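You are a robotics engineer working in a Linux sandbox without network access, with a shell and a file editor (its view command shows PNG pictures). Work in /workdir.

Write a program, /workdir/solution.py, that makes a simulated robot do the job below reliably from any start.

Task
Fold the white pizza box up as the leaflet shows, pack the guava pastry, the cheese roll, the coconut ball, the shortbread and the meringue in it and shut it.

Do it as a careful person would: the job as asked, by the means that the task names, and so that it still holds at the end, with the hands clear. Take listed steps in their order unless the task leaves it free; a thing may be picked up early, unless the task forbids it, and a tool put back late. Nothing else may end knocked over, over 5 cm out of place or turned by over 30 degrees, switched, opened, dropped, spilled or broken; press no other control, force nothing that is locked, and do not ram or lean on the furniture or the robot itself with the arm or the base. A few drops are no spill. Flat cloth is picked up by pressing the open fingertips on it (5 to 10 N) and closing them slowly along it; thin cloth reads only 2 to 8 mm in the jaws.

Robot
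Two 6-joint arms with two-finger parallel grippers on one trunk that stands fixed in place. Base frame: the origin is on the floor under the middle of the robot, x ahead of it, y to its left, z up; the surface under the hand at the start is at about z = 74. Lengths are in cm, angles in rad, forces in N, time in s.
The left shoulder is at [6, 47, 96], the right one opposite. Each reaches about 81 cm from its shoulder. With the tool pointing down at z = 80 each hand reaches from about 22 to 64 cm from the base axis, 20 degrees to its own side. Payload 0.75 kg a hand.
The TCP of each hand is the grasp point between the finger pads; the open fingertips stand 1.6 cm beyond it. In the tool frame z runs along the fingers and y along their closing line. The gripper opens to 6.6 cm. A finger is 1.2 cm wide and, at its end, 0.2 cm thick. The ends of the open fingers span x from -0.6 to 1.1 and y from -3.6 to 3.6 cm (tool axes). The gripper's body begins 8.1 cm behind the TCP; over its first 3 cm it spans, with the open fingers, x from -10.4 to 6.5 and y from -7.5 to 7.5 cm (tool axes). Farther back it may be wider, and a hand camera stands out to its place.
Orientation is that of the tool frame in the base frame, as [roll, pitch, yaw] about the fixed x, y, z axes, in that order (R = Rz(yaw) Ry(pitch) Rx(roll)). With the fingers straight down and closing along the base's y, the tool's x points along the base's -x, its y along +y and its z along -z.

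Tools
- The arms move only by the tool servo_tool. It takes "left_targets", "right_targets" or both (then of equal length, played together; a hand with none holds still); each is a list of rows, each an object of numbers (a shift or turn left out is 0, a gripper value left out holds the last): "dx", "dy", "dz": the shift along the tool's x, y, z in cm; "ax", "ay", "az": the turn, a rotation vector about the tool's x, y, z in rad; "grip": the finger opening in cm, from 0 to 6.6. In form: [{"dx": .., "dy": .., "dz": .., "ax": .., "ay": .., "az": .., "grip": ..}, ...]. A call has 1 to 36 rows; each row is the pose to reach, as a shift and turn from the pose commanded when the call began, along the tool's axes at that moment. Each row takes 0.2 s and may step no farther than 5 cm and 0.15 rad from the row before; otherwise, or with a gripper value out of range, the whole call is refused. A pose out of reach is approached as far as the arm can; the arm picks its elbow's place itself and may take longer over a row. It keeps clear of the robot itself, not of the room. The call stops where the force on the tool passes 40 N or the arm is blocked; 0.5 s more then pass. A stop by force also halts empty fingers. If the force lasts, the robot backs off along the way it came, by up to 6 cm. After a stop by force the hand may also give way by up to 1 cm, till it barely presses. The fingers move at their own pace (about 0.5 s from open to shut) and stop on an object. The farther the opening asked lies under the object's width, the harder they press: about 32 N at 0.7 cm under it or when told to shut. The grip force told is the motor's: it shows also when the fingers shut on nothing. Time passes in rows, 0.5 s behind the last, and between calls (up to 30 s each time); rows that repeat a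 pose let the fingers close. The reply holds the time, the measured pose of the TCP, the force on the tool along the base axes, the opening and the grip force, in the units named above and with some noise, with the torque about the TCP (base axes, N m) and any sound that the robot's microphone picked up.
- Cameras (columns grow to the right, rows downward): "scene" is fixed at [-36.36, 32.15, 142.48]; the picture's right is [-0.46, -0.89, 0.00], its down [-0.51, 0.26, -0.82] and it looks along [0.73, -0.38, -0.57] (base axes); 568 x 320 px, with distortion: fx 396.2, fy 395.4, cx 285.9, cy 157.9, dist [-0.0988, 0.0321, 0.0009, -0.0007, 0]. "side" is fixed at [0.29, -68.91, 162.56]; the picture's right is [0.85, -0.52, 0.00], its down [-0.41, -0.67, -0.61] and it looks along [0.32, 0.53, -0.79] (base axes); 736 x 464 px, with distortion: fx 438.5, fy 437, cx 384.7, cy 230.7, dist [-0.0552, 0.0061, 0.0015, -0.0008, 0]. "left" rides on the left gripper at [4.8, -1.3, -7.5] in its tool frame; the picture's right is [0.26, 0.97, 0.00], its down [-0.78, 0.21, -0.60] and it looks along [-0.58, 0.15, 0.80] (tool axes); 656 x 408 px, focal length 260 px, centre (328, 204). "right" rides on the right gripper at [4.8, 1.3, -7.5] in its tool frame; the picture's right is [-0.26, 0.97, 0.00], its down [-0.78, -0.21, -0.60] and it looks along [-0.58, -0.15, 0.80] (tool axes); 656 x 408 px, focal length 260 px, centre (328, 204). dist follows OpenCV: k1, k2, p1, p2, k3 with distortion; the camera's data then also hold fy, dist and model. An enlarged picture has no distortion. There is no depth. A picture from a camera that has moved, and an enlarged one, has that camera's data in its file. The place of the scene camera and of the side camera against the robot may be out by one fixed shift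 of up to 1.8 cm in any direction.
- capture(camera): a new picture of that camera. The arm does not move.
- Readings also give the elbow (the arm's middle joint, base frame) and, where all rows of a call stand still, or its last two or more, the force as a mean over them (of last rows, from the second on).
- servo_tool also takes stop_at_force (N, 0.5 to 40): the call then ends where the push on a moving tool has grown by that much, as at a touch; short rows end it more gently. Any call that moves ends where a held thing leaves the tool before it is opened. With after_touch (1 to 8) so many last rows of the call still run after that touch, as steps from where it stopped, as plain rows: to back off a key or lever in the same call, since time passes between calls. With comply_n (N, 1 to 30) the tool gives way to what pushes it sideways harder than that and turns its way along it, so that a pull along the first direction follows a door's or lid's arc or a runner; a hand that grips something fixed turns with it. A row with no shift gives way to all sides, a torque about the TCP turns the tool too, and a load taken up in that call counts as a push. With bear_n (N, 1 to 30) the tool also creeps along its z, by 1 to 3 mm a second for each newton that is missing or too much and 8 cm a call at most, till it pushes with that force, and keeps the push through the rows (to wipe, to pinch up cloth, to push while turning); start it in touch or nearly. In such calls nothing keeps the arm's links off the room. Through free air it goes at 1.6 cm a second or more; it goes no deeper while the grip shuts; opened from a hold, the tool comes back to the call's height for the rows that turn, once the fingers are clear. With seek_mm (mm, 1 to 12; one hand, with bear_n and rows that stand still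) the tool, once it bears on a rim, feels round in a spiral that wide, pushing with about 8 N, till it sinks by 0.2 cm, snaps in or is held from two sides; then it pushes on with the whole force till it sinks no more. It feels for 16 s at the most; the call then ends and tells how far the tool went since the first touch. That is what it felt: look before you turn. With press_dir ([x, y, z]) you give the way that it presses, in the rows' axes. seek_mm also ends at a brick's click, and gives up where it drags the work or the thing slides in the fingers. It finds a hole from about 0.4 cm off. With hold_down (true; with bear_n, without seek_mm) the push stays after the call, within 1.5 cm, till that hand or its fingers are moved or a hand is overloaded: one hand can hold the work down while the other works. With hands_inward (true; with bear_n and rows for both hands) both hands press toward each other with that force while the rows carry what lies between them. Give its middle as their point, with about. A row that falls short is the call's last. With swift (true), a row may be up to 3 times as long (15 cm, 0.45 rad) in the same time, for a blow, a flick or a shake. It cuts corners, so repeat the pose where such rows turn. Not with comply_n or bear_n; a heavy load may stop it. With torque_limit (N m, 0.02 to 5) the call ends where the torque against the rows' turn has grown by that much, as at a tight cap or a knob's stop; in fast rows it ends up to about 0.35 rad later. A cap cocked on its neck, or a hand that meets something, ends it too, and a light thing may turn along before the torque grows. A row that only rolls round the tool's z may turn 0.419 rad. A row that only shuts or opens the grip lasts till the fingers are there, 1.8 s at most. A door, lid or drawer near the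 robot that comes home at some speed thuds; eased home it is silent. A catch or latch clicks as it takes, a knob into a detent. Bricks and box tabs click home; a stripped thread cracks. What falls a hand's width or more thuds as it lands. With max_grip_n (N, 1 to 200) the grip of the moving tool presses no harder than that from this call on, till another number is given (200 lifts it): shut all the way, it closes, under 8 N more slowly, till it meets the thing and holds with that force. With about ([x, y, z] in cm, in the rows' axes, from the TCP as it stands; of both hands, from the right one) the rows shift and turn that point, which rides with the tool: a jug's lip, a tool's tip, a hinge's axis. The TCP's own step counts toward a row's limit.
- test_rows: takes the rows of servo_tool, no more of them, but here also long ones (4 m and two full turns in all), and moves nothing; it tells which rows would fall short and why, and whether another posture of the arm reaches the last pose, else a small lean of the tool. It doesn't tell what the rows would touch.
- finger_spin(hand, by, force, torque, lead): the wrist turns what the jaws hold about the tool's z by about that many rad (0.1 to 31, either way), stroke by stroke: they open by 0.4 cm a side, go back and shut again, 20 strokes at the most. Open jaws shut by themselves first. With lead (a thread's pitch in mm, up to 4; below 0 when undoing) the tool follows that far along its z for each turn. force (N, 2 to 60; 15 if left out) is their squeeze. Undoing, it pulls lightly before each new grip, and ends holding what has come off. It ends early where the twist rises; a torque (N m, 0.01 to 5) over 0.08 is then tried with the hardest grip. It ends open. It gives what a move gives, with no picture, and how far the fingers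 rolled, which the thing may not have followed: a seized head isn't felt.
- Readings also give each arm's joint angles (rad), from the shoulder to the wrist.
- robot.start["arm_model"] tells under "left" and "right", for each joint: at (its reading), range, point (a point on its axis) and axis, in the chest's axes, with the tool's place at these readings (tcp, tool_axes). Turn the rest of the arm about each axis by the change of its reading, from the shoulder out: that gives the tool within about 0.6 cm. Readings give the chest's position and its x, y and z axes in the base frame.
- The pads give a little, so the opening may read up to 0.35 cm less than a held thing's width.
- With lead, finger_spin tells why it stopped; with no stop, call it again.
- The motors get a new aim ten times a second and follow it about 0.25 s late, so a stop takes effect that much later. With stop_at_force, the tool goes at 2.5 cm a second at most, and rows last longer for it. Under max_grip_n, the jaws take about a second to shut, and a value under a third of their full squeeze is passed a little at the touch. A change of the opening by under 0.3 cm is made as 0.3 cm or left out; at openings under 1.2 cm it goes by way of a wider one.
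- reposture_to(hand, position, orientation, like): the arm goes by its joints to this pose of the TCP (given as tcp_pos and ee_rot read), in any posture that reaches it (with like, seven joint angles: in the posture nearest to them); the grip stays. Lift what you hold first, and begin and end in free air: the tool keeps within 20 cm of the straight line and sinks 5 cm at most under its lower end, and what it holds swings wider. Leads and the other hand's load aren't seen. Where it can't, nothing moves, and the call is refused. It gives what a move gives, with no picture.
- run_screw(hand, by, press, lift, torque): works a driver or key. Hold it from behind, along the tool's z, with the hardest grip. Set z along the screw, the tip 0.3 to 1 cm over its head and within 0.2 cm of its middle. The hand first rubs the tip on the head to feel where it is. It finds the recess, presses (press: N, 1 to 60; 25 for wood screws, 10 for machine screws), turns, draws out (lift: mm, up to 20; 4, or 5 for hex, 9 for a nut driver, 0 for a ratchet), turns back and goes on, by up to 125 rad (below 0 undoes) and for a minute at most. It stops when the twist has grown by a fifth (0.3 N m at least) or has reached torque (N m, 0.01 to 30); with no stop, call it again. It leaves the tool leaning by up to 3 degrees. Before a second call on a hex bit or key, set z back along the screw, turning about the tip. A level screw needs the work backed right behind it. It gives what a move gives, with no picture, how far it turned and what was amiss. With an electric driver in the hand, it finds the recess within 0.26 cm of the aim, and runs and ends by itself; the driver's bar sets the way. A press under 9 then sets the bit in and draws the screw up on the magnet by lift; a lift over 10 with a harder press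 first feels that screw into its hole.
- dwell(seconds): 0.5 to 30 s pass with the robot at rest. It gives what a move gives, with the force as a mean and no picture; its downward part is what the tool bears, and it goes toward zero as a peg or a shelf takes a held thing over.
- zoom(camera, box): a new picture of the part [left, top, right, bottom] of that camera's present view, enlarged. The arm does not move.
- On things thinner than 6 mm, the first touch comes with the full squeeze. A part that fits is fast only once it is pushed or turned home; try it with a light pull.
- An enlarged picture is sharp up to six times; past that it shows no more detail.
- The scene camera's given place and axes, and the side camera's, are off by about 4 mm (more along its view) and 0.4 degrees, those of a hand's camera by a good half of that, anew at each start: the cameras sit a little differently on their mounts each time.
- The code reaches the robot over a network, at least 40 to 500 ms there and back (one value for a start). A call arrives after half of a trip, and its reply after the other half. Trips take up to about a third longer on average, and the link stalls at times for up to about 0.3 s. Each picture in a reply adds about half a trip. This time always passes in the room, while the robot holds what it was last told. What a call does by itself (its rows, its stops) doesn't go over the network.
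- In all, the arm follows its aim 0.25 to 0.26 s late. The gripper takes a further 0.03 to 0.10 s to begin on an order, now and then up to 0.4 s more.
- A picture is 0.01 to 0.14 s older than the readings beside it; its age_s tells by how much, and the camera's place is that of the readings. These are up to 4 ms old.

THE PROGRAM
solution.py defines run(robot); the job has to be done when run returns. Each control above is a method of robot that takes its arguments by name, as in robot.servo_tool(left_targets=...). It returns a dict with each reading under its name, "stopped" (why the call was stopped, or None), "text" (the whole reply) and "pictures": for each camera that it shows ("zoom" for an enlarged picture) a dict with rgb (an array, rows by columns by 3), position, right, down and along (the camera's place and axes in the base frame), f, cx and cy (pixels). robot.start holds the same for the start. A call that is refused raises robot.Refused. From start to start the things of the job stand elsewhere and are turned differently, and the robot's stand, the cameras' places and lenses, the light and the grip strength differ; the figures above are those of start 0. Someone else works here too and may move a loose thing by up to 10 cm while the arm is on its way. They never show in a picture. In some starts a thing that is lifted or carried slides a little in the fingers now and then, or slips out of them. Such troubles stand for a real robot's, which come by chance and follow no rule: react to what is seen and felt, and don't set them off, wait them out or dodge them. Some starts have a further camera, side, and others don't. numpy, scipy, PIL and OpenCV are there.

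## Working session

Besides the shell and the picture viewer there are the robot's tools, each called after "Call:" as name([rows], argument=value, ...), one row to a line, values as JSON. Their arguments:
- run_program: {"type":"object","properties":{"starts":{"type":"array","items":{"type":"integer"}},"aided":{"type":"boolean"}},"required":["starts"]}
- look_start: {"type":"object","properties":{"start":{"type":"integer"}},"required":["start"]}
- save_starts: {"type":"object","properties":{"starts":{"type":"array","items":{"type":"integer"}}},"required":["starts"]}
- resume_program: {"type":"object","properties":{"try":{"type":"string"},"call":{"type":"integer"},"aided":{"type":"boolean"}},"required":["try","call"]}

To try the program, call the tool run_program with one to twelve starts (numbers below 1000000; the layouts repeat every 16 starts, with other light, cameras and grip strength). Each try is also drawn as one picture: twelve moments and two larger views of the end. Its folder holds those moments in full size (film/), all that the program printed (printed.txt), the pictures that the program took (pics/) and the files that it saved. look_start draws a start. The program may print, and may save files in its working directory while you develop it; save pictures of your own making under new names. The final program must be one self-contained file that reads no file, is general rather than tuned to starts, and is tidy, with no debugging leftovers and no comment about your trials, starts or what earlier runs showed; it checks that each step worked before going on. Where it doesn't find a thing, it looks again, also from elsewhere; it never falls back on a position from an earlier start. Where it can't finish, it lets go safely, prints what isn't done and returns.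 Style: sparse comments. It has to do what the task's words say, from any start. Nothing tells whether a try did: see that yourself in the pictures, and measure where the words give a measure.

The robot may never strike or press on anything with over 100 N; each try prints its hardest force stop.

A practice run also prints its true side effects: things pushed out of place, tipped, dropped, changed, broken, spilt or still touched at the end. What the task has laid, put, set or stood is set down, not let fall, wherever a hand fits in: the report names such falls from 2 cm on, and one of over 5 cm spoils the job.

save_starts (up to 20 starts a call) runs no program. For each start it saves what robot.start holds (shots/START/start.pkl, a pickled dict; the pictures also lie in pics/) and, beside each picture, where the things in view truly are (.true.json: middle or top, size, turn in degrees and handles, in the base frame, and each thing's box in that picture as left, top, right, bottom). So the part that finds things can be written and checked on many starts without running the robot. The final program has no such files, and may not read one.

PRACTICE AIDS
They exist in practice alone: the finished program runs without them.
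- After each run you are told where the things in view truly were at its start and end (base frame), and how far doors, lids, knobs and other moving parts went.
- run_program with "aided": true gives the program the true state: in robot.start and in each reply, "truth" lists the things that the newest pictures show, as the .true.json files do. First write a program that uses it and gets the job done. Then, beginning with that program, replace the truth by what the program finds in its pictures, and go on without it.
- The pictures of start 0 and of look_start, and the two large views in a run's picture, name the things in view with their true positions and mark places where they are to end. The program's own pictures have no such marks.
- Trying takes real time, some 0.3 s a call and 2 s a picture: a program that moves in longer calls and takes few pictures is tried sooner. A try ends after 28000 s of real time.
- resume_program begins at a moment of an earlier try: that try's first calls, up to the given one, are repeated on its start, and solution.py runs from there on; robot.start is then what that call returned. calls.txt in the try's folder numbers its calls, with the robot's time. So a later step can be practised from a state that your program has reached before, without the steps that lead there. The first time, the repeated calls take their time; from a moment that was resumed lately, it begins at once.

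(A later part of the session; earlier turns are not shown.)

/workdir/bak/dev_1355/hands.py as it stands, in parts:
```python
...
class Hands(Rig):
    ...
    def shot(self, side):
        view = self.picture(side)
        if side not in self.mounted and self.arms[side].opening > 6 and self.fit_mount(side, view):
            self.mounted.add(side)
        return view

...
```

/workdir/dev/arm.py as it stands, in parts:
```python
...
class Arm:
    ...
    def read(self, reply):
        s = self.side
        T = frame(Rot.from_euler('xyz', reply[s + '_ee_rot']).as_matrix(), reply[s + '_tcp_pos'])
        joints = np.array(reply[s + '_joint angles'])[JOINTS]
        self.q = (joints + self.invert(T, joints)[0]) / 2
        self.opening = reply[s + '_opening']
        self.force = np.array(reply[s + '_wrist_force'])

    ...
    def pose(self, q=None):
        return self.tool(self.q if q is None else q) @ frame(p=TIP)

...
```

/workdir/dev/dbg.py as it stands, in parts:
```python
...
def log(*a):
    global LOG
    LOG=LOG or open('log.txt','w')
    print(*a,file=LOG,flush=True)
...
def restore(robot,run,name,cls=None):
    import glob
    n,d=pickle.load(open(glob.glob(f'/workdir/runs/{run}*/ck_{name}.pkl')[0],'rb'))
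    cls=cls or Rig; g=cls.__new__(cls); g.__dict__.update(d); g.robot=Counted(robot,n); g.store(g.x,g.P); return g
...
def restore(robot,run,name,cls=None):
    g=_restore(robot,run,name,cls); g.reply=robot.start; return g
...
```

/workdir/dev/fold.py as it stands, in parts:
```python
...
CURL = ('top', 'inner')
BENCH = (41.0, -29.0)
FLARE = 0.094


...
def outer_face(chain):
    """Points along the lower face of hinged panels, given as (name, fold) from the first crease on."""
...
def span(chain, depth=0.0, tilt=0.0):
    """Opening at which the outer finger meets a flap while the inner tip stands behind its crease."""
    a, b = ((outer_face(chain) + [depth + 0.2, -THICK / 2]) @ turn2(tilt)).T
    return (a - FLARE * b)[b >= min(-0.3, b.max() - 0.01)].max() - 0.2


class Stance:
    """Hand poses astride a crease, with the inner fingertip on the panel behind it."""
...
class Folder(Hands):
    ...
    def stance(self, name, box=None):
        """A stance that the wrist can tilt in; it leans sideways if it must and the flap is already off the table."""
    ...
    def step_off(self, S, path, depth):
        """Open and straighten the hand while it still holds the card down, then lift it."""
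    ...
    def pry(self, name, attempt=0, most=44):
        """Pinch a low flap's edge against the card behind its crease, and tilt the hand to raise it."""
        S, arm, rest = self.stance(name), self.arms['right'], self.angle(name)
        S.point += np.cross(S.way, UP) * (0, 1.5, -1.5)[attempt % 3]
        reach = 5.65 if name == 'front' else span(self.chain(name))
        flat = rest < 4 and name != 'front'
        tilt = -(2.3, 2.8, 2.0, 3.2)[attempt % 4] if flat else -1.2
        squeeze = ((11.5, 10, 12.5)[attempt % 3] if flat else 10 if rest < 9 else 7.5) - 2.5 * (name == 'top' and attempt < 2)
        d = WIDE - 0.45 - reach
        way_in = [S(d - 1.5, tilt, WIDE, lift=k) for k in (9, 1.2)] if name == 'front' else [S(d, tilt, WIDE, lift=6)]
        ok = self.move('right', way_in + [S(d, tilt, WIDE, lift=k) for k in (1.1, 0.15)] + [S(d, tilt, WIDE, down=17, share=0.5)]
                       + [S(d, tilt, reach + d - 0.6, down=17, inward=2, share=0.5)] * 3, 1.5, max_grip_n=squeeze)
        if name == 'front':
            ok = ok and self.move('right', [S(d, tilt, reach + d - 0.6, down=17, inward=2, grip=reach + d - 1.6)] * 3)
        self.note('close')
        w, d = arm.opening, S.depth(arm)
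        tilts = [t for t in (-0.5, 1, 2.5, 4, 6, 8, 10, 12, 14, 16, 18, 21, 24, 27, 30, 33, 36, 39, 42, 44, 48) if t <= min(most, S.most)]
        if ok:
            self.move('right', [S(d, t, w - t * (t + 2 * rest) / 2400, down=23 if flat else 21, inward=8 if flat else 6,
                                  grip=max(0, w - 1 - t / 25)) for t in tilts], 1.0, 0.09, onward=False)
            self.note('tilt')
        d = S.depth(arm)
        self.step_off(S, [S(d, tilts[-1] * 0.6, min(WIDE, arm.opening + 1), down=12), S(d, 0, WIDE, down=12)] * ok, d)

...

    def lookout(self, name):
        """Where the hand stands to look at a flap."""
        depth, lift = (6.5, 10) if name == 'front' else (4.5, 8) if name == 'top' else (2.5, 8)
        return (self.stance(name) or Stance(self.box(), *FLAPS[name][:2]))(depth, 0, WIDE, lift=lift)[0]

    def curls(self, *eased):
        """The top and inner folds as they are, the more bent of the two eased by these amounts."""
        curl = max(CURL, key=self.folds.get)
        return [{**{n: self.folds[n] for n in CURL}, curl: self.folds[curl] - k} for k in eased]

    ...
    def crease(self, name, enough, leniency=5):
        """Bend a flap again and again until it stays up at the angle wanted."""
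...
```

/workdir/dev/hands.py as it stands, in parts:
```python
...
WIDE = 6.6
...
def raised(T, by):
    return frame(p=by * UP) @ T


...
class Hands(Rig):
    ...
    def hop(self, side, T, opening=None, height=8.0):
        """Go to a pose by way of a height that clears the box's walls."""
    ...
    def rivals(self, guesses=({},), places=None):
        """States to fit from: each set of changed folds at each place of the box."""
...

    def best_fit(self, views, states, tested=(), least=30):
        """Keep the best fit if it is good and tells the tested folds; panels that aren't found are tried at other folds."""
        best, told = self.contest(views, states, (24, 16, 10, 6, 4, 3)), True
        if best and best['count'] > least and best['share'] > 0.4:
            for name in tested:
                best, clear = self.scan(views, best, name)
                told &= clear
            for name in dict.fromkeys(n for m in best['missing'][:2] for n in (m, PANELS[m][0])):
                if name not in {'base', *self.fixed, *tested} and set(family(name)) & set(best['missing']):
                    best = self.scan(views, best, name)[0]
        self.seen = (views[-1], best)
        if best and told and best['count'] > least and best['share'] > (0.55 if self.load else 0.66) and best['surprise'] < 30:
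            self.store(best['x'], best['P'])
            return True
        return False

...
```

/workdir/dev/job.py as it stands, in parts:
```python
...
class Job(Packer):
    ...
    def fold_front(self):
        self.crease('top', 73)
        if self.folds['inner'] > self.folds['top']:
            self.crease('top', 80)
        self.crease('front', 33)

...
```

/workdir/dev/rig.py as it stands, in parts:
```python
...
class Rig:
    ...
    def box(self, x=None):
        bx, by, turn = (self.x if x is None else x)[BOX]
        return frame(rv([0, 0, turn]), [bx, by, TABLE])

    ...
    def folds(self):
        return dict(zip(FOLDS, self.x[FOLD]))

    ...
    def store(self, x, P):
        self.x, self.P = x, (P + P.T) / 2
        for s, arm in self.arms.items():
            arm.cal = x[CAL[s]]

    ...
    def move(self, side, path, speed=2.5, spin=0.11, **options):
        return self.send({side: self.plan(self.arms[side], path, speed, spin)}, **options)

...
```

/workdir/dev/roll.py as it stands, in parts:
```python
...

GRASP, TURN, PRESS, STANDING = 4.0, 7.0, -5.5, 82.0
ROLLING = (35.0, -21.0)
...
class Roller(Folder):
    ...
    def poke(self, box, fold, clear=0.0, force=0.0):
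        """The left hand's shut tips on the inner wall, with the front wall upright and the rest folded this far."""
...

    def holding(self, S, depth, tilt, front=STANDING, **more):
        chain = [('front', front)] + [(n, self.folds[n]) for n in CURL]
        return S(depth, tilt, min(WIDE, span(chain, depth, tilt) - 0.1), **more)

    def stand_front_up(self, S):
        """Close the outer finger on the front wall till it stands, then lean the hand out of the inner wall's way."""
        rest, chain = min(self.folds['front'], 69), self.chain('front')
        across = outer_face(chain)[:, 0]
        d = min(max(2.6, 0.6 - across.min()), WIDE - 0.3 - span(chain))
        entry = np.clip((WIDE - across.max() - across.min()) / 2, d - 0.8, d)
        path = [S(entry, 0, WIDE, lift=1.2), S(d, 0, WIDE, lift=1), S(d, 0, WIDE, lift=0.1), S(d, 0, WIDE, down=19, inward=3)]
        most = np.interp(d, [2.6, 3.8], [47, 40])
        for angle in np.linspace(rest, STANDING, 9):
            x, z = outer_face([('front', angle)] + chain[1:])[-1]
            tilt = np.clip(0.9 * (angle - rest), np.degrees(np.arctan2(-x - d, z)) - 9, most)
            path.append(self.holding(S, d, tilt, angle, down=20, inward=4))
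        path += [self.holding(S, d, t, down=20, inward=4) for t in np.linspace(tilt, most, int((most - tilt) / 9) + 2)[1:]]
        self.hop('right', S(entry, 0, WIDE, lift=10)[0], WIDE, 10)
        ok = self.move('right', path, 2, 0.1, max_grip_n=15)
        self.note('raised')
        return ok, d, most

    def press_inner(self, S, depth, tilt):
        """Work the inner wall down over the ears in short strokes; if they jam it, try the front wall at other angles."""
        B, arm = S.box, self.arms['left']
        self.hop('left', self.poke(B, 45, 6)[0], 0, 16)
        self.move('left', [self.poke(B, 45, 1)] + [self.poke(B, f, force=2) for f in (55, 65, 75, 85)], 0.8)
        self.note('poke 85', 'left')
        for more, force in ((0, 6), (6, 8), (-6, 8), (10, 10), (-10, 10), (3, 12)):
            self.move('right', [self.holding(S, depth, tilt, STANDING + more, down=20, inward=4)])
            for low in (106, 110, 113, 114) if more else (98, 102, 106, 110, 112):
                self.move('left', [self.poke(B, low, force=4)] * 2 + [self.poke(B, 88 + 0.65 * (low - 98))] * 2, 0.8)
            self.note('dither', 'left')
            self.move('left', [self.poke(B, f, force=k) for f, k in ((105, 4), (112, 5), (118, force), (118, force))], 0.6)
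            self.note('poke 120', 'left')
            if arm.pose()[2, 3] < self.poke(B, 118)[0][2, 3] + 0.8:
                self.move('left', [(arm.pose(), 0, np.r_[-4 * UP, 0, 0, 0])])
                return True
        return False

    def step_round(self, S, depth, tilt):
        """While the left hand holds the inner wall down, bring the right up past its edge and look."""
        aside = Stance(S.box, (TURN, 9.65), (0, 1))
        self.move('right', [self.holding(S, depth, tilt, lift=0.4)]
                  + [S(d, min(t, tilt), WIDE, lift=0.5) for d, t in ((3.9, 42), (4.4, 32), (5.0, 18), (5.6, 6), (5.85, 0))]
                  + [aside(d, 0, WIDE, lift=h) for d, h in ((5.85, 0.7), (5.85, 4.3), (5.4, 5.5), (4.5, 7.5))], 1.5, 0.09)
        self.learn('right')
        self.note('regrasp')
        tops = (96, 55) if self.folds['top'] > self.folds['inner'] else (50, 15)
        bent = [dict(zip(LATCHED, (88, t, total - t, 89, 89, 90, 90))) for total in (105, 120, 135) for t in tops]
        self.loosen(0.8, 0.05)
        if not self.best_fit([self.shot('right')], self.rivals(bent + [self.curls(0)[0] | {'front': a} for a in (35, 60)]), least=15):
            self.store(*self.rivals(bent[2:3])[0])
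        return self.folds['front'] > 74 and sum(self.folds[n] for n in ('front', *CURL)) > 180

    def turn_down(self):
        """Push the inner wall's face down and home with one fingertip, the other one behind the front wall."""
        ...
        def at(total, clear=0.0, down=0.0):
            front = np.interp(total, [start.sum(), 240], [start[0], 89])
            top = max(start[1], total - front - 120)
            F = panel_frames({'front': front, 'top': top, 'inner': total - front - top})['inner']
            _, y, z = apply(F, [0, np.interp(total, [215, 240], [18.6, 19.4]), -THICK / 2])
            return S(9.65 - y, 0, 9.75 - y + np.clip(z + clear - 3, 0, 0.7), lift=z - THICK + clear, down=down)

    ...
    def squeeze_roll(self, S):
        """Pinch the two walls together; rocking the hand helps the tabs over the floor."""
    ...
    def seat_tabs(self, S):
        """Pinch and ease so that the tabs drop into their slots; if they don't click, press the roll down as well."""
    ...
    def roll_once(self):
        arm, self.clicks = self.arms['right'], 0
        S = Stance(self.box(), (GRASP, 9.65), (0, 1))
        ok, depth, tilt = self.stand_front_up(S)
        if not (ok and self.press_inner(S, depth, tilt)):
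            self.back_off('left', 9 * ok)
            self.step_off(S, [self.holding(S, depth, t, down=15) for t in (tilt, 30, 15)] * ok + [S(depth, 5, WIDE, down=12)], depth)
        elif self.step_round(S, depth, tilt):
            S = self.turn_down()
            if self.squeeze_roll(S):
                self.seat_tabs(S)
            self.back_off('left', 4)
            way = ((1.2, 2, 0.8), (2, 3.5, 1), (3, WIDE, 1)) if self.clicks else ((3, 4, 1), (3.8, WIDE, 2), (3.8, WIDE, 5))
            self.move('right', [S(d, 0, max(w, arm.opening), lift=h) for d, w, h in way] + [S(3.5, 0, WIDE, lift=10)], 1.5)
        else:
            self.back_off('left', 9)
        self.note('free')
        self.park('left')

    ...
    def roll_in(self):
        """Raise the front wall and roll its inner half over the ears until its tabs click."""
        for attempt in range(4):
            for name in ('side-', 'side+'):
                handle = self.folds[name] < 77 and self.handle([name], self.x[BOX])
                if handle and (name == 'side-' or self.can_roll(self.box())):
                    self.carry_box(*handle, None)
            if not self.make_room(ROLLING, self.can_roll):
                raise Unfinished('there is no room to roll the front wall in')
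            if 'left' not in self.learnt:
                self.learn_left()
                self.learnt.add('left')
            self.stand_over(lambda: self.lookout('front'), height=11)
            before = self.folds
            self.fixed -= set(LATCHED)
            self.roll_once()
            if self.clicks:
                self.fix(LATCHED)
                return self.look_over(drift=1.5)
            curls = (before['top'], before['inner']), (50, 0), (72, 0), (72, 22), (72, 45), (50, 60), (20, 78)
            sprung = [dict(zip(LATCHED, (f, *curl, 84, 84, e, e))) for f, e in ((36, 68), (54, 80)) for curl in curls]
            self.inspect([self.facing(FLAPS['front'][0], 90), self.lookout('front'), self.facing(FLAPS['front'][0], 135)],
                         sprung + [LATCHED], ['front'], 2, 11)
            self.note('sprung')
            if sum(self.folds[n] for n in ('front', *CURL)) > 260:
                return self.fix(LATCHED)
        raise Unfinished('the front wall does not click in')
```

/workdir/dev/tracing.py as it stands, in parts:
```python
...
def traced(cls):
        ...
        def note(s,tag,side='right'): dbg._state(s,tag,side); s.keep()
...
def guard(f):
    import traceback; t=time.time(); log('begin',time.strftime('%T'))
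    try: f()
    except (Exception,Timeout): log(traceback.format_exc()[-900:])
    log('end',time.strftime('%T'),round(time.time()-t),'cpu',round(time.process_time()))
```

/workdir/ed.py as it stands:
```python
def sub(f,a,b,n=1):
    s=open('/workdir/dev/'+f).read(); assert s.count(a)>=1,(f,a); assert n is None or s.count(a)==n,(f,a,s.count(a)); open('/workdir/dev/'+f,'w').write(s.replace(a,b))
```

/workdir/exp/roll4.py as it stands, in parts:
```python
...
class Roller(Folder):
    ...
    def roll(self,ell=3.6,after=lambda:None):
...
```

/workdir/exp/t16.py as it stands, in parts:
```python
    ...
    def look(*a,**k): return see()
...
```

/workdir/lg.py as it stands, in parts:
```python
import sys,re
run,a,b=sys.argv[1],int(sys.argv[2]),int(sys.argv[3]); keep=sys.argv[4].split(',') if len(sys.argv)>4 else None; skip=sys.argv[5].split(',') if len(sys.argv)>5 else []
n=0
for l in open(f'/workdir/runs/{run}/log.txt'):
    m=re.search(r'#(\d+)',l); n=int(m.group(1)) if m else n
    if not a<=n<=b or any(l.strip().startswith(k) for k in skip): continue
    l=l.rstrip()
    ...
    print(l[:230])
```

View /workdir/v.png

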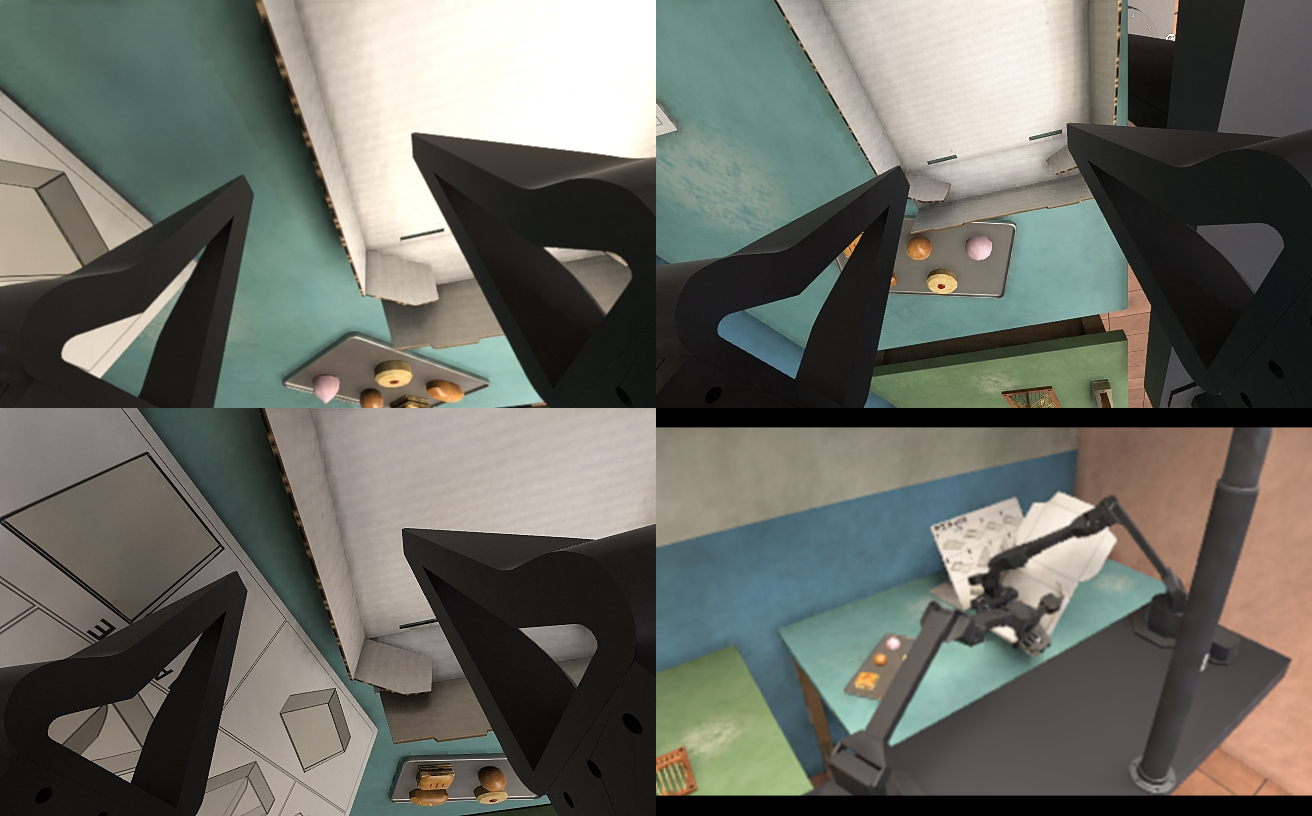

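```bash
cd /workdir; cp solution.py bak/driver.py; cp -r dev bak/dev_1730; ls runs/052_start60/ck_17*; sed -n 124,135p dev/dbg.py; python3 lg.py 052_start60 160 175 front,top,inner | cut -c1-170
cat > solution.py <<'E'
import sys; sys.path[:0]=['/workdir/dev','/workdir/exp']
from tracing import *
from job import *
def run(robot):
    g=restore(robot,'052_start60','173',traced(Job))
    def go():
        S=Stance(g.box(),(GRASP,9.65),(0,1)); aside=Stance(S.box,(TURN,9.65),(0,1))
        depth=S.depth(g.arms['right']); log('depth',depth); depth,tilt=2.1,47
        g.move('left',[(g.arms['left'].pose(),0,np.r_[-4*UP,0,0,0])]); g.note('l','left'); g.note('r')
        path=([g.holding(S,depth,tilt,lift=0.4)]+[S(d,min(t,tilt),WIDE,lift=0.5) for d,t in ((3.9,42),(4.4,32),(5.0,18),(5.6,6),(5.85,0))]
                  +[aside(d,0,WIDE,lift=h) for d,h in ((5.85,0.7),(5.85,2.5),(5.85,4.3),(5.4,5.5))])
        for p in path:
            g.move('right',[p],1.5,0.09); g.note('r'); g.note('l','left')
    guard(go)
E
```

```text
runs/052_start60/ck_17.pkl
runs/052_start60/ck_172.pkl
runs/052_start60/ck_173.pkl
runs/052_start60/ck_175.pkl
runs/052_start60/ck_177.pkl
runs/052_start60/ck_179.pkl
def shrink(x,P=None):
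    k=np.r_[0:30,42:59] if len(x)==59 else np.arange(len(x))
    return x[k],None if P is None else P[np.ix_(k,k)]
def restore(robot,run,name,cls=None):
    import glob
    n,d=pickle.load(open(glob.glob(f'/workdir/runs/{run}*/ck_{name}.pkl')[0],'rb'))
    g=cls.__new__(cls); cls.__init__(g,robot); g.__dict__.update(d); g.robot=Counted(robot,n); g.store(*shrink(g.x,g.P)); g.reply=robot.start; return g
 ok r #160 n145 s0.80 u2 at(35.1 -21.0 -2.3) off(-0.6 0 -0.3) front=26!20 top=66!76 inner=4!0
 ok r #162 n153 s0.80 u0 at(35.0 -21.1 -2.1) off(-0.7 -0.1 -0.1) front=26!20 top=66!76 inner=4!0
raised #164 r (3.9 10.9 4.0) (3.9 7.5 0.3) e(-0.1 -0.1 -0.2) F(-1 5 19) w5.00/0 box(35.7 -21.1 -2.0) front=82 top=65
poke 85 #166 l (-5.5 5.4 6.2) e(0 -0.1 0.3) F(-4 10 6) w00/21 box(35.7 -21.1 -2.0) front=90 top=75
dither #172 l (-5.6 5.0 4.9) e(-0.1 -0.4 -0.2) F(3 -11 0) w00/21 box(35.7 -21.2 -2.0) front=85 inner=7 top=96
poke 120 #173 l (-6.0 5.0 3.8) e(-0.5 -0.5 0) F(-3 4 8) w00/20 box(35.7 -21.2 -2.0) inner=29 front=86 top=92
regrasp #175 r (6.1 11.8 5.8) (6.2 5.2 6.0) e(-0.9 0.1 -1.9) F(-0 2 -15) w6.53/0 box(37.4 -21.2 10 11.0 60) inner=41 top=96 front=88
```

Call:
resume_program(try="052_start60", call=173, aided=true)

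```text
start 60: the program ran to its end; ended at 491 s after 11 calls; force stops 0; side effects: pastry box is still touched; pastry box inner is still touched; picture: runs/053_start60/film.png
truly, at the start (base frame, cm): white pizza box middle [36.8, -26.3, 74.1], turned 155.0 degrees; guava pastry middle [48.9, 27.0, 75.4], turned -139.0 degrees; white pizza box inside top [36.7, -26.5, 74.3], turned 155.0 degrees; cheese roll middle [42.7, 21.3, 75.5], turned -139.0 degrees; coconut ball middle [54.1, 20.0, 75.8], turned -144.0 degrees; shortbread middle [49.2, 12.6, 75.3], turned -144.0 degrees; meringue middle [59.3, 13.1, 75.9], turned -142.0 degrees; white pizza box front wall middle [41.8, -15.4, 74.1], turned to -0.0 degrees (shut 90.0, open 0.0); white pizza box wall top middle [43.0, -12.9, 74.1], turned to -0.0 degrees (shut 90.0, open 0.0); white pizza box inner wall middle [44.1, -10.4, 74.1], turned to -0.0 degrees (shut 90.0, open 0.0); white pizza box right front ear middle [29.6, -9.6, 74.1], turned to 0.0 degrees (shut 90.0, open 0.0); baking sheet middle [50.7, 17.5, 74.4], turned -143.0 degrees; white pizza box left front ear middle [54.2, -20.8, 74.1], turned to -0.0 degrees (shut 90.0, open 0.0); white pizza box right side middle [24.5, -20.7, 74.1], turned to 0.0 degrees (shut 90.0, open 0.0); white pizza box left side middle [49.1, -32.0, 74.1], turned to 0.0 degrees (shut 90.0, open 0.0); white pizza box back wall middle [31.8, -37.3, 74.1], turned to -0.0 degrees (shut 90.0, open 0.0)
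truly, at the end (base frame, cm): white pizza box middle [37.4, -21.2, 84.4], turned -175.0 degrees; guava pastry middle [48.9, 27.0, 75.4], turned -139.0 degrees; white pizza box inside top [37.4, -21.2, 84.6], turned -175.0 degrees; cheese roll middle [42.7, 21.3, 75.5], turned -139.0 degrees; coconut ball middle [54.1, 20.0, 75.8], turned -144.0 degrees; shortbread middle [49.2, 12.6, 75.3], turned -144.0 degrees; meringue middle [59.3, 13.1, 75.9], turned -142.0 degrees; white pizza box right front ear middle [30.0, -15.3, 76.0], turned to 89.5 degrees (shut 90.0, open 0.0); white pizza box left front ear middle [46.1, -13.8, 78.9], turned to 89.5 degrees (shut 90.0, open 0.0); white pizza box inner wall middle [37.7, -14.9, 79.5], turned to 37.8 degrees (shut 90.0, open 0.0); white pizza box wall top middle [37.7, -12.4, 78.5], turned to 97.1 degrees (shut 90.0, open 0.0); white pizza box front wall middle [38.1, -14.3, 77.1], turned to 88.0 degrees (shut 90.0, open 0.0); white pizza box right side middle [26.1, -20.1, 83.5], turned to 90.1 degrees (shut 90.0, open 0.0); white pizza box left side middle [47.9, -18.2, 87.5], turned to 90.2 degrees (shut 90.0, open 0.0); white pizza box right back ear middle [27.2, -25.2, 93.1], turned to 61.7 degrees (shut 90.0, open 0.0); white pizza box left back ear middle [44.4, -23.6, 96.0], turned to 65.9 degrees (shut 90.0, open 0.0)
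truly, parts that move: white pizza box front wall turns from 90 (shut) to 0 (open) degrees: -0 at the start, -0.2 to 91.2 on the way, 88 at the end; white pizza box wall top turns from 90 (shut) to 0 (open) degrees: -0 at the start, -0 to 151.6 on the way, 97.1 at the end; white pizza box inner wall turns from 90 (shut) to 0 (open) degrees: -0 at the start, -0.8 to 37.8 on the way, 37.8 at the end; white pizza box right front ear turns from 90 (shut) to 0 (open) degrees: 0 at the start, -14.8 to 126.6 on the way, 89.5 at the end; white pizza box left front ear turns from 90 (shut) to 0 (open) degrees: -0 at the start, -18.2 to 119.1 on the way, 89.5 at the end; white pizza box right side turns from 90 (shut) to 0 (open) degrees: 0 at the start, 0 to 141.7 on the way, 90.1 at the end; white pizza box left side turns from 90 (shut) to 0 (open) degrees: 0 at the start, 0 to 142.8 on the way, 90.2 at the end; white pizza box back wall turns from 90 (shut) to 0 (open) degrees: -0 at the start, -2.6 to 0.2 on the way, -1.5 at the end
```

```bash
cd /workdir; python3 lg.py 053_start60 0 999 front,top,inner | cut -c1-150
```

```text
begin 17:29:53
depth 2.067142842898308
l #174 l (-6.4 4.9 3.6) e(-0.4 -0.2 -0.2) F(-2 6 6) w00/21 box(35.7 -21.2 -2.0) inner=28 front=87 top=93
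r #174 r (3.9 10.8 3.9) (3.9 7.5 0.3) e(-0.1 -0.1 -0.2) F(0 4 18) w4.95/0 box(35.7 -21.2 -2.0) inner=28 front=87 top=93
r #175 r (4.0 11.1 4.2) (4.0 7.6 0.4) e(0 0.1 -0.4) F(1 1 -9) w5.22/1 box(35.8 -21.1 -2.0 0.2 0) inner=24 front=88 top=96
l #175 l (-6.4 4.9 3.6) e(-0.4 -0.2 -0.2) F(-2 4 6) w00/21 box(35.8 -21.1 -2.0 0.2 0) inner=24 front=88 top=96
r #176 r (4.1 11.2 5.1) (4.0 6.4 0.6) e(0.1 0.7 -0.3) F(4 9 -11) w6.55/0 box(35.7 -22.2 -3.0 1.0 5.0) top=97 front=88 inner=24
l #176 l (-6.6 4.4 4.0) e(-0.6 -0.7 0.2) F(-1 -2 7) w00/21 box(35.7 -22.2 -3.0 1.0 5.0) top=97 front=88 inner=24
r #177 r (4.0 11.4 4.3) (3.9 6.0 0.8) e(0 0.7 -0.1) F(-0 4 -7) w6.53/0 box(35.5 -22.3 -4.0 2.6 15.0) top=97 inner=24 front=88
l #177 l (-6.5 4.3 4.3) e(-0.5 -0.8 0.5) F(-1 0 9) w00/21 box(35.5 -22.3 -4.0 2.6 15.0) top=97 inner=24 front=88
r #178 r (4.3 11.3 3.3) (4.1 5.1 1.2) e(0.2 0.4 0.4) F(-4 -3 3) w6.55/0 box(35.6 -22.5 -5.0 4.7 29.0) top=97 front=88 inner=24
l #178 l (-6.3 4.3 4.9) e(-0.3 -0.8 1.1) F(-2 5 13) w00/21 box(35.6 -22.5 -5.0 4.7 29.0) top=97 front=88 inner=24
r #179 r (4.5 10.9 2.2) (4.4 4.4 1.4) e(0.4 0.3 0.7) F(-3 -5 7) w6.55/0 box(35.8 -22.3 -6.0 6.4 41.0) top=97 inner=24 front=88
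l #179 l (-6.0 4.4 5.2) e(0 -0.6 1.4) F(-3 7 17) w00/21 box(35.8 -22.3 -6.0 6.4 41.0) top=97 inner=24 front=88
r #180 r (4.6 10.6 1.6) (4.5 4.1 1.5) e(0.6 0.3 0.8) F(-1 -4 8) w6.55/0 box(36.0 -22.0 -6.0 7.1 47.0) top=97 inner=24 front=88
l #180 l (-5.8 4.4 5.3) e(0.2 -0.6 1.5) F(-3 8 17) w00/21 box(36.0 -22.0 -6.0 7.1 47.0) top=97 inner=24 front=88
r #181 r (5.4 11.5 1.5) (5.4 4.9 1.6) e(-1.6 1.1 0.6) F(-16 -9 14) w6.60/1 box(37.3 -21.2 -2.0 7.4 51.0) top=97 inner=27 front=88
l #181 l (-4.9 4.7 5.1) e(1.1 -0.3 1.4) F(2 5 12) w00/21 box(37.3 -21.2 -2.0 7.4 51.0) top=97 inner=27 front=88
r #182 r (5.7 11.3 1.8) (5.8 4.7 1.9) e(-1.3 0.9 -0.9) F(-1 4 -7) w6.55/0 box(37.7 -20.5 -2.0 8.4 60) inner=35 top=97 front=88
l #182 l (-4.8 4.9 4.5) e(1.2 -0.1 0.8) F(3 -0 9) w00/21 box(37.7 -20.5 -2.0 8.4 60) inner=35 top=97 front=88
r #183 r (6.1 10.5 2.7) (6.2 3.9 2.8) e(-0.8 0.1 -1.8) F(0 4 -15) w6.55/0 box(38.0 -20.8 0 9.5 65.0) inner=36 top=97 front=88
l #183 l (-4.9 4.8 4.6) e(1.1 -0.2 0.8) F(1 -0 9) w00/22 box(38.0 -20.8 0 9.5 65.0) inner=36 top=97 front=88
r #184 r (6.1 10.9 4.3) (6.1 4.4 4.4) e(-0.9 0.1 -1.4) F(-2 3 -9) w6.55/0 box(37.4 -21.2 5.0 10.3 62.0) inner=38 top=97 front=88
l #184 l (-5.3 4.7 4.5) e(0.7 -0.3 0.7) F(1 -1 10) w00/21 box(37.4 -21.2 5.0 10.3 62.0) inner=38 top=97 front=88
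end 17:30:31 38 cpu 1
```

```bash
cd /workdir; for d in runs/052_start*; do grep -A1 "^regrasp" $d/log.txt | grep -v "^--" | sed -E 's/^regrasp +(#[0-9]+).*(e\([^)]*\)).*(box\([^)]*\)).*/\1 \2 \3/; s/^ +(ok|NO) r #[0-9]+ (n[0-9]+ s[0-9.]+ u[0-9]+) at\([^)]*\) (off\([^)]*\))(.*)/ \1 \2 \3\4/' | sed -E 's/ (side|fear|bear)[-+]=[-0-9!]+//g' | paste - - | sed "s/^/${d: -2} /"; done | cut -c1-170
```

```text
48 #288 e(0.0 -0.3 -0.3) box(42.0 -27.5 16.0 0.0 0.0)	 NO n7 s0.08 u0 off(-6.8 5.7 -19.7) front=90!40 top=96!69 inner=24!12
48 #334 e(0.0 -0.3 -0.4) box(35.0 -20.1 -10.0 0.1 0.0)	 NO n78 s0.56 u4 off(-0.2 -0.6 1.4) front=89 top=96 inner=24!30
49 #248 e(0.0 -0.1 -0.1) box(37.7 -20.0 -9.0 0.1 0.0)	 NO n33 s0.34 u2 off(-1.4 -0.3 4.8) front=85 top=96!87 inner=9!30
49 #277 e(0.0 -0.1 -0.3) box(37.7 -17.7 -15.0 0.0 0.0)	 ok n80 s0.69 u4 off(-0.2 -0.2 -0.2) front=84 top=20!86 inner=97!35
50 #210 e(0.2 -0.3 -0.5) box(35.4 -21.3 -6.0 0.0 0.0)	 ok n87 s0.70 u2 off(0.2 0.6 -0.0) front=91!87 top=59!96 inner=54!20
51 #182 e(0.0 -0.2 -0.5) box(35.0 -20.8 -3.0 0.0 0.0)	 NO n79 s0.54 u1 off(0.0 -0.5 -0.9) front=84!81 top=92 inner=7!13
52 #315 e(-0.1 -0.2 -0.2) box(33.9 -23.4 -12.0 0.1 0.0)	 NO n15 s0.49 u0 off(1.1 2.4 8.7) front=89!9 top=98!76 inner=11!2
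52 #426 e(-0.1 -0.1 -0.3) box(42.3 -27.7 15.0 0.1 0.0)	 NO n17 s0.09 u1 off(-6.6 6.2 -18.1) front=91!37 top=97!67 inner=40!4
52 #479 e(0.0 -0.3 -0.6) box(36.6 -21.0 0.0 0.0 0.0)	 ok n64 s0.68 u1 off(-1.1 -0.5 -0.8) front=90!86 top=55!94 inner=50!14
53 #225 e(-1.1 0.5 -2.3) box(34.9 -17.7 -6.0 11.0 66.0)	 NO n23 s0.08 u0 off(-0.0 -2.8 3.0) front=88 top=97!83 inner=25!83
53 #263 e(-0.1 -0.1 -0.3) box(34.9 -19.9 -8.0 0.2 1.0)	 ok n108 s0.67 u4 off(0.1 -0.3 0.2) front=85 top=58!86 inner=81!54 back=0!-4
53 #289 e(0.1 -0.2 -0.3) box(34.8 -19.9 -12.0 0.2 1.0)	 NO n97 s0.64 u2 off(0.1 -0.4 0.5) front=85 top=57!85 inner=81!53 back=0!-4
55 #188 e(-0.0 -0.1 -0.4) box(36.2 -22.1 -2.0 0.0 0.0)	 ok n77 s0.67 u3 off(-0.7 0.2 -0.4) front=85!82 top=49!88 inner=59!24
57 #264 e(-0.1 -0.0 -0.3) box(35.2 -23.0 -2.0 0.0 0.0)	 NO n74 s0.50 u1 off(0.3 -0.2 0.3) front=88 top=92!98 inner=20!16
60 #175 e(-0.9 0.1 -1.9) box(37.4 -21.2 10.0 11.0 60.0)	 NO n3 s0.11 u0 off(-2.3 0.3 -11.6) front=87 top=96 inner=9!41
60 #207 e(0.0 -0.1 -0.1) box(36.7 -20.2 -10.0 0.1 0.0)	 NO n111 s0.64 u9 off(-0.6 0.0 0.3) front=85 top=57!85 inner=66!38
61 #208 e(-0.2 -0.2 -0.8) box(37.1 -19.2 -2.0 0.0 0.0)	 NO n85 s0.55 u2 off(-0.1 1.0 1.1) front=85!82 top=91!83 inner=20!33
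62 #177 e(-0.8 0.0 -2.2) box(36.3 -20.9 5.0 11.0 61.0)	 NO n8 s0.17 u0 off(-0.5 -0.2 -8.8) front=86 top=55!96 inner=50
62 #213 e(0.1 -0.2 -0.3) box(34.8 -20.1 -10.0 0.2 1.0)	 NO n103 s0.62 u7 off(1.0 -0.1 -0.0) front=86 top=59!90 inner=67!37 back=0!-4
63 #197 e(-0.3 -0.3 -0.8) box(41.9 -30.4 11.0 0.2 1.0)	 NO n2 s0.09 u0 off(-5.8 8.0 -16.9) front=89!42 top=96!67 inner=9
63 #244 e(0.1 -0.2 -0.4) box(35.6 -22.5 -7.0 0.1 0.0)	 NO n88 s0.61 u2 off(-0.1 1.1 1.8) front=85 top=54!84 inner=77!47
```

```bash
cd /workdir
python3 - <<'E'
from ed import sub
sub('fold.py',"BENCH = (41.0, -29.0)\n","BENCH = (41.0, -29.0)\nSTANDING = 82.0\n")
sub('fold.py','''    def lookout(self, name):''','''    def holding(self, S, depth, tilt, front=STANDING, **more):
        chain = [('front', front)] + [(n, self.folds[n]) for n in CURL]
        return S(depth, tilt, min(WIDE, span(chain, depth, tilt) - 0.1), **more)

    def stand_front_up(self, S, top=STANDING):
        """Close the outer finger on the front wall till it stands, then lean the hand out of the inner wall's way."""
        rest, chain = min(self.folds['front'], 69), self.chain('front')
        across = outer_face(chain)[:, 0]
        d = min(max(2.9, 0.6 - across.min()), WIDE - 0.3 - span(chain))
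        entry = np.clip((WIDE - across.max() - across.min()) / 2, d - 0.8, d)
        path = [S(entry, 0, WIDE, lift=1.2), S(d, 0, WIDE, lift=1), S(d, 0, WIDE, lift=0.1), S(d, 0, WIDE, down=19, inward=3)]
        most = np.interp(d, [2.6, 3.8], [47, 40])
        for angle in np.linspace(rest, top, 9):
            x, z = outer_face([('front', angle)] + chain[1:])[-1]
            tilt = np.clip(0.9 * (angle - rest), np.degrees(np.arctan2(-x - d, z)) - 9, most)
            path.append(self.holding(S, d, tilt, angle, down=20, inward=4))
        path += [self.holding(S, d, t, top, down=20, inward=4) for t in np.linspace(tilt, most, int((most - tilt) / 9) + 2)[1:]]
        self.hop('right', S(entry, 0, WIDE, lift=10)[0], WIDE, 10)
        ok = self.move('right', path, 2, 0.1, max_grip_n=15)
        self.note('raised')
        return ok, d, most

    def let_front_go(self, S, ok, depth, tilt):
        way = [self.holding(S, depth, t, front, down=15) for t, front in ((tilt, STANDING), (30, 72), (15, 58))]
        self.step_off(S, way * ok + [S(depth, 5, WIDE, down=12)], depth)

    def lookout(self, name):''')
sub('fold.py','''            if name == 'front':
                self.pry(name, 0, 48 if before < 15 else 42 if before < 24 else 27)
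''','''            if name == 'front' and before < 27:
                self.pry(name, 0, 48 if before < 15 else 42)
            elif name == 'front':
                S = self.stance(name)
                self.let_front_go(S, *self.stand_front_up(S, 88))
                deep += 1
''')
s=open('dev/roll.py').read()
a=s.index("    def holding(self"); b=s.index("    def press_inner")
open('dev/roll.py','w').write(s[:a]+s[b:])
sub('roll.py',"GRASP, TURN, PRESS, STANDING = 4.0, 7.0, -5.5, 82.0","GRASP, TURN, PRESS = 4.0, 7.0, -5.5")
sub('roll.py','''            self.move('left', [self.poke(B, f, force=k) for f, k in ((105, 4), (112, 5), (118, force), (118, force))], 0.6)
            self.note('poke 120', 'left')
            if arm.pose()[2, 3] < self.poke(B, 118)[0][2, 3] + 0.8:
                self.move('left', [(arm.pose(), 0, np.r_[-4 * UP, 0, 0, 0])])
                return True
''','''            for stroke in (((105, 3), (112, 3.5), (118, 3.5)), ((118, force), (118, force))):
                self.move('left', [self.poke(B, f, force=k) for f, k in stroke], 0.6)
                self.note('poke 120', 'left')
                short = arm.pose()[2, 3] - self.poke(B, 118)[0][2, 3]
                if short < 0.8:
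                    self.move('left', [(raised(arm.pose(), max(0, -short - 0.2)), 0, np.r_[-4 * UP, 0, 0, 0])])
                    return True
''')
sub('roll.py','''        self.move('right', [self.holding(S, depth, tilt, lift=0.4)]
                  + [S(d, min(t, tilt), WIDE, lift=0.5) for d, t in ((3.9, 42), (4.4, 32), (5.0, 18), (5.6, 6), (5.85, 0))]
''','''        self.move('right', [self.holding(S, depth, tilt), self.holding(S, max(3.8, depth), min(tilt, 41), lift=0.4)]
                  + [S(d, t, WIDE, lift=0.55) for d, t in ((4.5, 32), (5.1, 18), (5.6, 6), (5.85, 0))]
''')
sub('roll.py','''        if not self.best_fit([self.shot('right')], self.rivals(bent + [self.curls(0)[0] | {'front': a} for a in (35, 60)]), least=15):
            self.store(*self.rivals(bent[2:3])[0])
        return self.folds['front'] > 74 and sum(self.folds[n] for n in ('front', *CURL)) > 180
''','''        seen = self.best_fit([self.shot('right')], self.rivals(bent + [self.curls(0)[0] | {'front': a} for a in (35, 60)]), least=40, share=0.45)
        return seen and self.folds['front'] > 74 and sum(self.folds[n] for n in ('front', *CURL)) > 180
''')
sub('roll.py',"return S(9.65 - y, 0, 9.75 - y + np.clip(z + clear - 3, 0, 0.7), lift=z - THICK + clear, down=down)",
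 "return S(9.65 - y, 0, min(WIDE, 9.75 - y + (1.5 if clear else np.clip(z - 3, 0, 0.7))), lift=z - THICK + clear, down=down)")
sub('roll.py','''            self.step_off(S, [self.holding(S, depth, t, down=15) for t in (tilt, 30, 15)] * ok + [S(depth, 5, WIDE, down=12)], depth)
''','''            self.let_front_go(S, ok, depth, tilt)
''')
sub('roll.py','''        for attempt in range(4):
            for name in ('side-', 'side+'):''','''        for attempt in range(4):
            if self.folds['front'] < 33:
                self.crease('front', 39)
            self.fixed |= set(CURL)
            for name in ('side-', 'side+'):''')
sub('hands.py',"def best_fit(self, views, states, tested=(), least=30):","def best_fit(self, views, states, tested=(), least=30, share=0.66):")
sub('hands.py',"best['share'] > (0.55 if self.load else 0.66) and","best['share'] > share and")
sub('job.py',"self.crease('front', 33)","self.crease('front', 39)")
E
cat > solution.py <<'E'
import sys; sys.path[:0]=['/workdir/dev','/workdir/exp']
from tracing import *
from job import *
def run(robot):
    g=restore(robot,'052_start60','173',traced(Job))
    def go():
        S=Stance(g.box(),(GRASP,9.65),(0,1)); g.clicks=0
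        g.move('left',[(g.arms['left'].pose(),0,np.r_[-4*UP,0,0,0])]); g.note('l','left')
        if g.step_round(S,2.1,47):
            S=g.turn_down()
            if g.squeeze_roll(S): g.seat_tabs(S)
    guard(go)
E
```

```text
(no output)
```

Call:
resume_program(try="052_start60", call=173, aided=true)

```text
start 60: the program ran to its end; ended at 482 s after 3 calls; force stops 0; side effects: pastry box is still touched; pastry box inner is still touched; picture: runs/054_start60/film.png
truly, at the start (base frame, cm): white pizza box middle [36.8, -26.3, 74.1], turned 155.0 degrees; guava pastry middle [48.9, 27.0, 75.4], turned -139.0 degrees; white pizza box inside top [36.7, -26.5, 74.3], turned 155.0 degrees; cheese roll middle [42.7, 21.3, 75.5], turned -139.0 degrees; coconut ball middle [54.1, 20.0, 75.8], turned -144.0 degrees; shortbread middle [49.2, 12.6, 75.3], turned -144.0 degrees; meringue middle [59.3, 13.1, 75.9], turned -142.0 degrees; white pizza box front wall middle [41.8, -15.4, 74.1], turned to -0.0 degrees (shut 90.0, open 0.0); white pizza box wall top middle [43.0, -12.9, 74.1], turned to -0.0 degrees (shut 90.0, open 0.0); white pizza box inner wall middle [44.1, -10.4, 74.1], turned to -0.0 degrees (shut 90.0, open 0.0); white pizza box right front ear middle [29.6, -9.6, 74.1], turned to 0.0 degrees (shut 90.0, open 0.0); baking sheet middle [50.7, 17.5, 74.4], turned -143.0 degrees; white pizza box left front ear middle [54.2, -20.8, 74.1], turned to -0.0 degrees (shut 90.0, open 0.0); white pizza box right side middle [24.5, -20.7, 74.1], turned to 0.0 degrees (shut 90.0, open 0.0); white pizza box left side middle [49.1, -32.0, 74.1], turned to 0.0 degrees (shut 90.0, open 0.0); white pizza box back wall middle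 [31.8, -37.3, 74.1], turned to -0.0 degrees (shut 90.0, open 0.0)
truly, at the end (base frame, cm): white pizza box middle [37.3, -21.1, 85.1], turned -171.0 degrees; guava pastry middle [48.9, 27.0, 75.4], turned -139.0 degrees; cheese roll middle [42.7, 21.3, 75.5], turned -139.0 degrees; coconut ball middle [54.1, 20.0, 75.8], turned -144.0 degrees; shortbread middle [49.2, 12.6, 75.3], turned -144.0 degrees; meringue middle [59.3, 13.1, 75.9], turned -142.0 degrees; white pizza box right front ear middle [30.2, -15.3, 76.3], turned to 89.5 degrees (shut 90.0, open 0.0); white pizza box inner wall middle [37.6, -14.5, 80.4], turned to 41.7 degrees (shut 90.0, open 0.0); white pizza box wall top middle [37.4, -12.0, 79.7], turned to 96.5 degrees (shut 90.0, open 0.0); white pizza box front wall middle [38.1, -13.8, 78.3], turned to 88.0 degrees (shut 90.0, open 0.0); white pizza box right side middle [26.0, -20.8, 83.2], turned to 90.0 degrees (shut 90.0, open 0.0); white pizza box left side middle [47.2, -17.4, 89.4], turned to 90.1 degrees (shut 90.0, open 0.0); white pizza box right back ear middle [26.7, -26.3, 92.6], turned to 61.7 degrees (shut 90.0, open 0.0); white pizza box left back ear middle [43.2, -23.5, 97.3], turned to 65.9 degrees (shut 90.0, open 0.0); white pizza box back wall middle [35.5, -27.8, 95.0], turned to -1.7 degrees (shut 90.0, open 0.0); white pizza box right lid wing middle [21.9, -36.7, 101.0], turned to 0.2 degrees (shut 90.0, open 0.0)
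truly, parts that move: white pizza box front wall turns from 90 (shut) to 0 (open) degrees: -0 at the start, -0 to 88 on the way, 88 at the end; white pizza box wall top turns from 90 (shut) to 0 (open) degrees: -0 at the start, -0 to 96.6 on the way, 96.5 at the end; white pizza box inner wall turns from 90 (shut) to 0 (open) degrees: -0 at the start, -0 to 41.7 on the way, 41.7 at the end; white pizza box right front ear turns from 90 (shut) to 0 (open) degrees: 0 at the start, 0 to 89.5 on the way, 89.5 at the end; white pizza box left front ear turns from 90 (shut) to 0 (open) degrees: -0 at the start, -0 to -0 on the way, -0 at the end; white pizza box right side turns from 90 (shut) to 0 (open) degrees: 0 at the start, 0 to 90 on the way, 90 at the end; white pizza box left side turns from 90 (shut) to 0 (open) degrees: 0 at the start, 0 to 90.1 on the way, 90.1 at the end; white pizza box back wall turns from 90 (shut) to 0 (open) degrees: -0 at the start, -1.7 to -0 on the way, -1.7 at the end
```

```bash
cd /workdir; python3 lg.py 054_start60 0 999 front,top,inner | cut -c1-150
```

```text
begin 17:35:13
l #174 l (-6.4 4.9 3.6) e(-0.4 -0.2 -0.2) F(-2 6 6) w00/21 box(35.7 -21.2 -2.0) inner=28 front=87 top=93
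regrasp #175 r (6.1 11.8 5.8) (6.1 5.2 5.9) e(-0.9 0.1 -2.0) F(-0 3 -16) w6.58/0 box(37.3 -21.1 9.0 11.0 60) inner=42 top=97 front=88
 NO r #176 n4 s0.10 u0 at(35.1 -20.9 -1.2) off(-2.2 0.2 -10.2) front=87 top=96 inner=9!42
end 17:35:29 16 cpu 1
```

```bash
cd /workdir; python3 - <<'E'
from ed import sub
sub('roll.py','''                short = arm.pose()[2, 3] - self.poke(B, 118)[0][2, 3]
                if short < 0.8:
                    self.move('left', [(raised(arm.pose(), max(0, -short - 0.2)), 0, np.r_[-4 * UP, 0, 0, 0])])
                    return True
''','''                if arm.pose()[2, 3] < self.poke(B, 118)[0][2, 3] + 0.8:
                    return True
''')
sub('roll.py','''        """While the left hand holds the inner wall down, bring the right up past its edge and look."""
        aside = Stance(S.box, (TURN, 9.65), (0, 1))
        self.move('right', [self.holding(S, depth, tilt), self.holding(S, max(3.8, depth), min(tilt, 41), lift=0.4)]
                  + [S(d, t, WIDE, lift=0.55) for d, t in ((4.5, 32), (5.1, 18), (5.6, 6), (5.85, 0))]
                  + [aside(d, 0, WIDE, lift=h) for d, h in ((5.85, 0.7), (5.85, 4.3), (5.4, 5.5), (4.5, 7.5))], 1.5, 0.09)
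''','''        """While the left hand holds the inner wall down, but clear of the right finger, bring that up past its edge and look."""
        aside, tip = Stance(S.box, (TURN, 9.65), (0, 1)), self.arms['left'].pose()
        lowest = self.poke(S.box, np.interp(depth, [2.0, 2.9], [104, 118]))[0][2, 3]
        self.move('left', [(raised(tip, max(0, lowest - tip[2, 3])), 0, np.r_[-3.5 * UP, 0, 0, 0])] * 2)
        self.note('hold', 'left')
        self.move('right', [self.holding(S, depth, tilt), self.holding(S, max(3.8, depth), min(tilt, 41), lift=0.4), S(4.5, 32, WIDE, lift=0.55)], 1.5, 0.09)
        self.note('half')
        self.move('right', [S(d, t, WIDE, lift=0.55) for d, t in ((5.1, 18), (5.6, 6), (5.85, 0))]
                  + [aside(d, 0, WIDE, lift=h) for d, h in ((5.85, 0.7), (5.85, 4.3), (5.4, 5.5), (4.5, 7.5))], 1.5, 0.09)
''')
E
sed -i "/g.move('left'/d" solution.py
```

```text
(no output)
```

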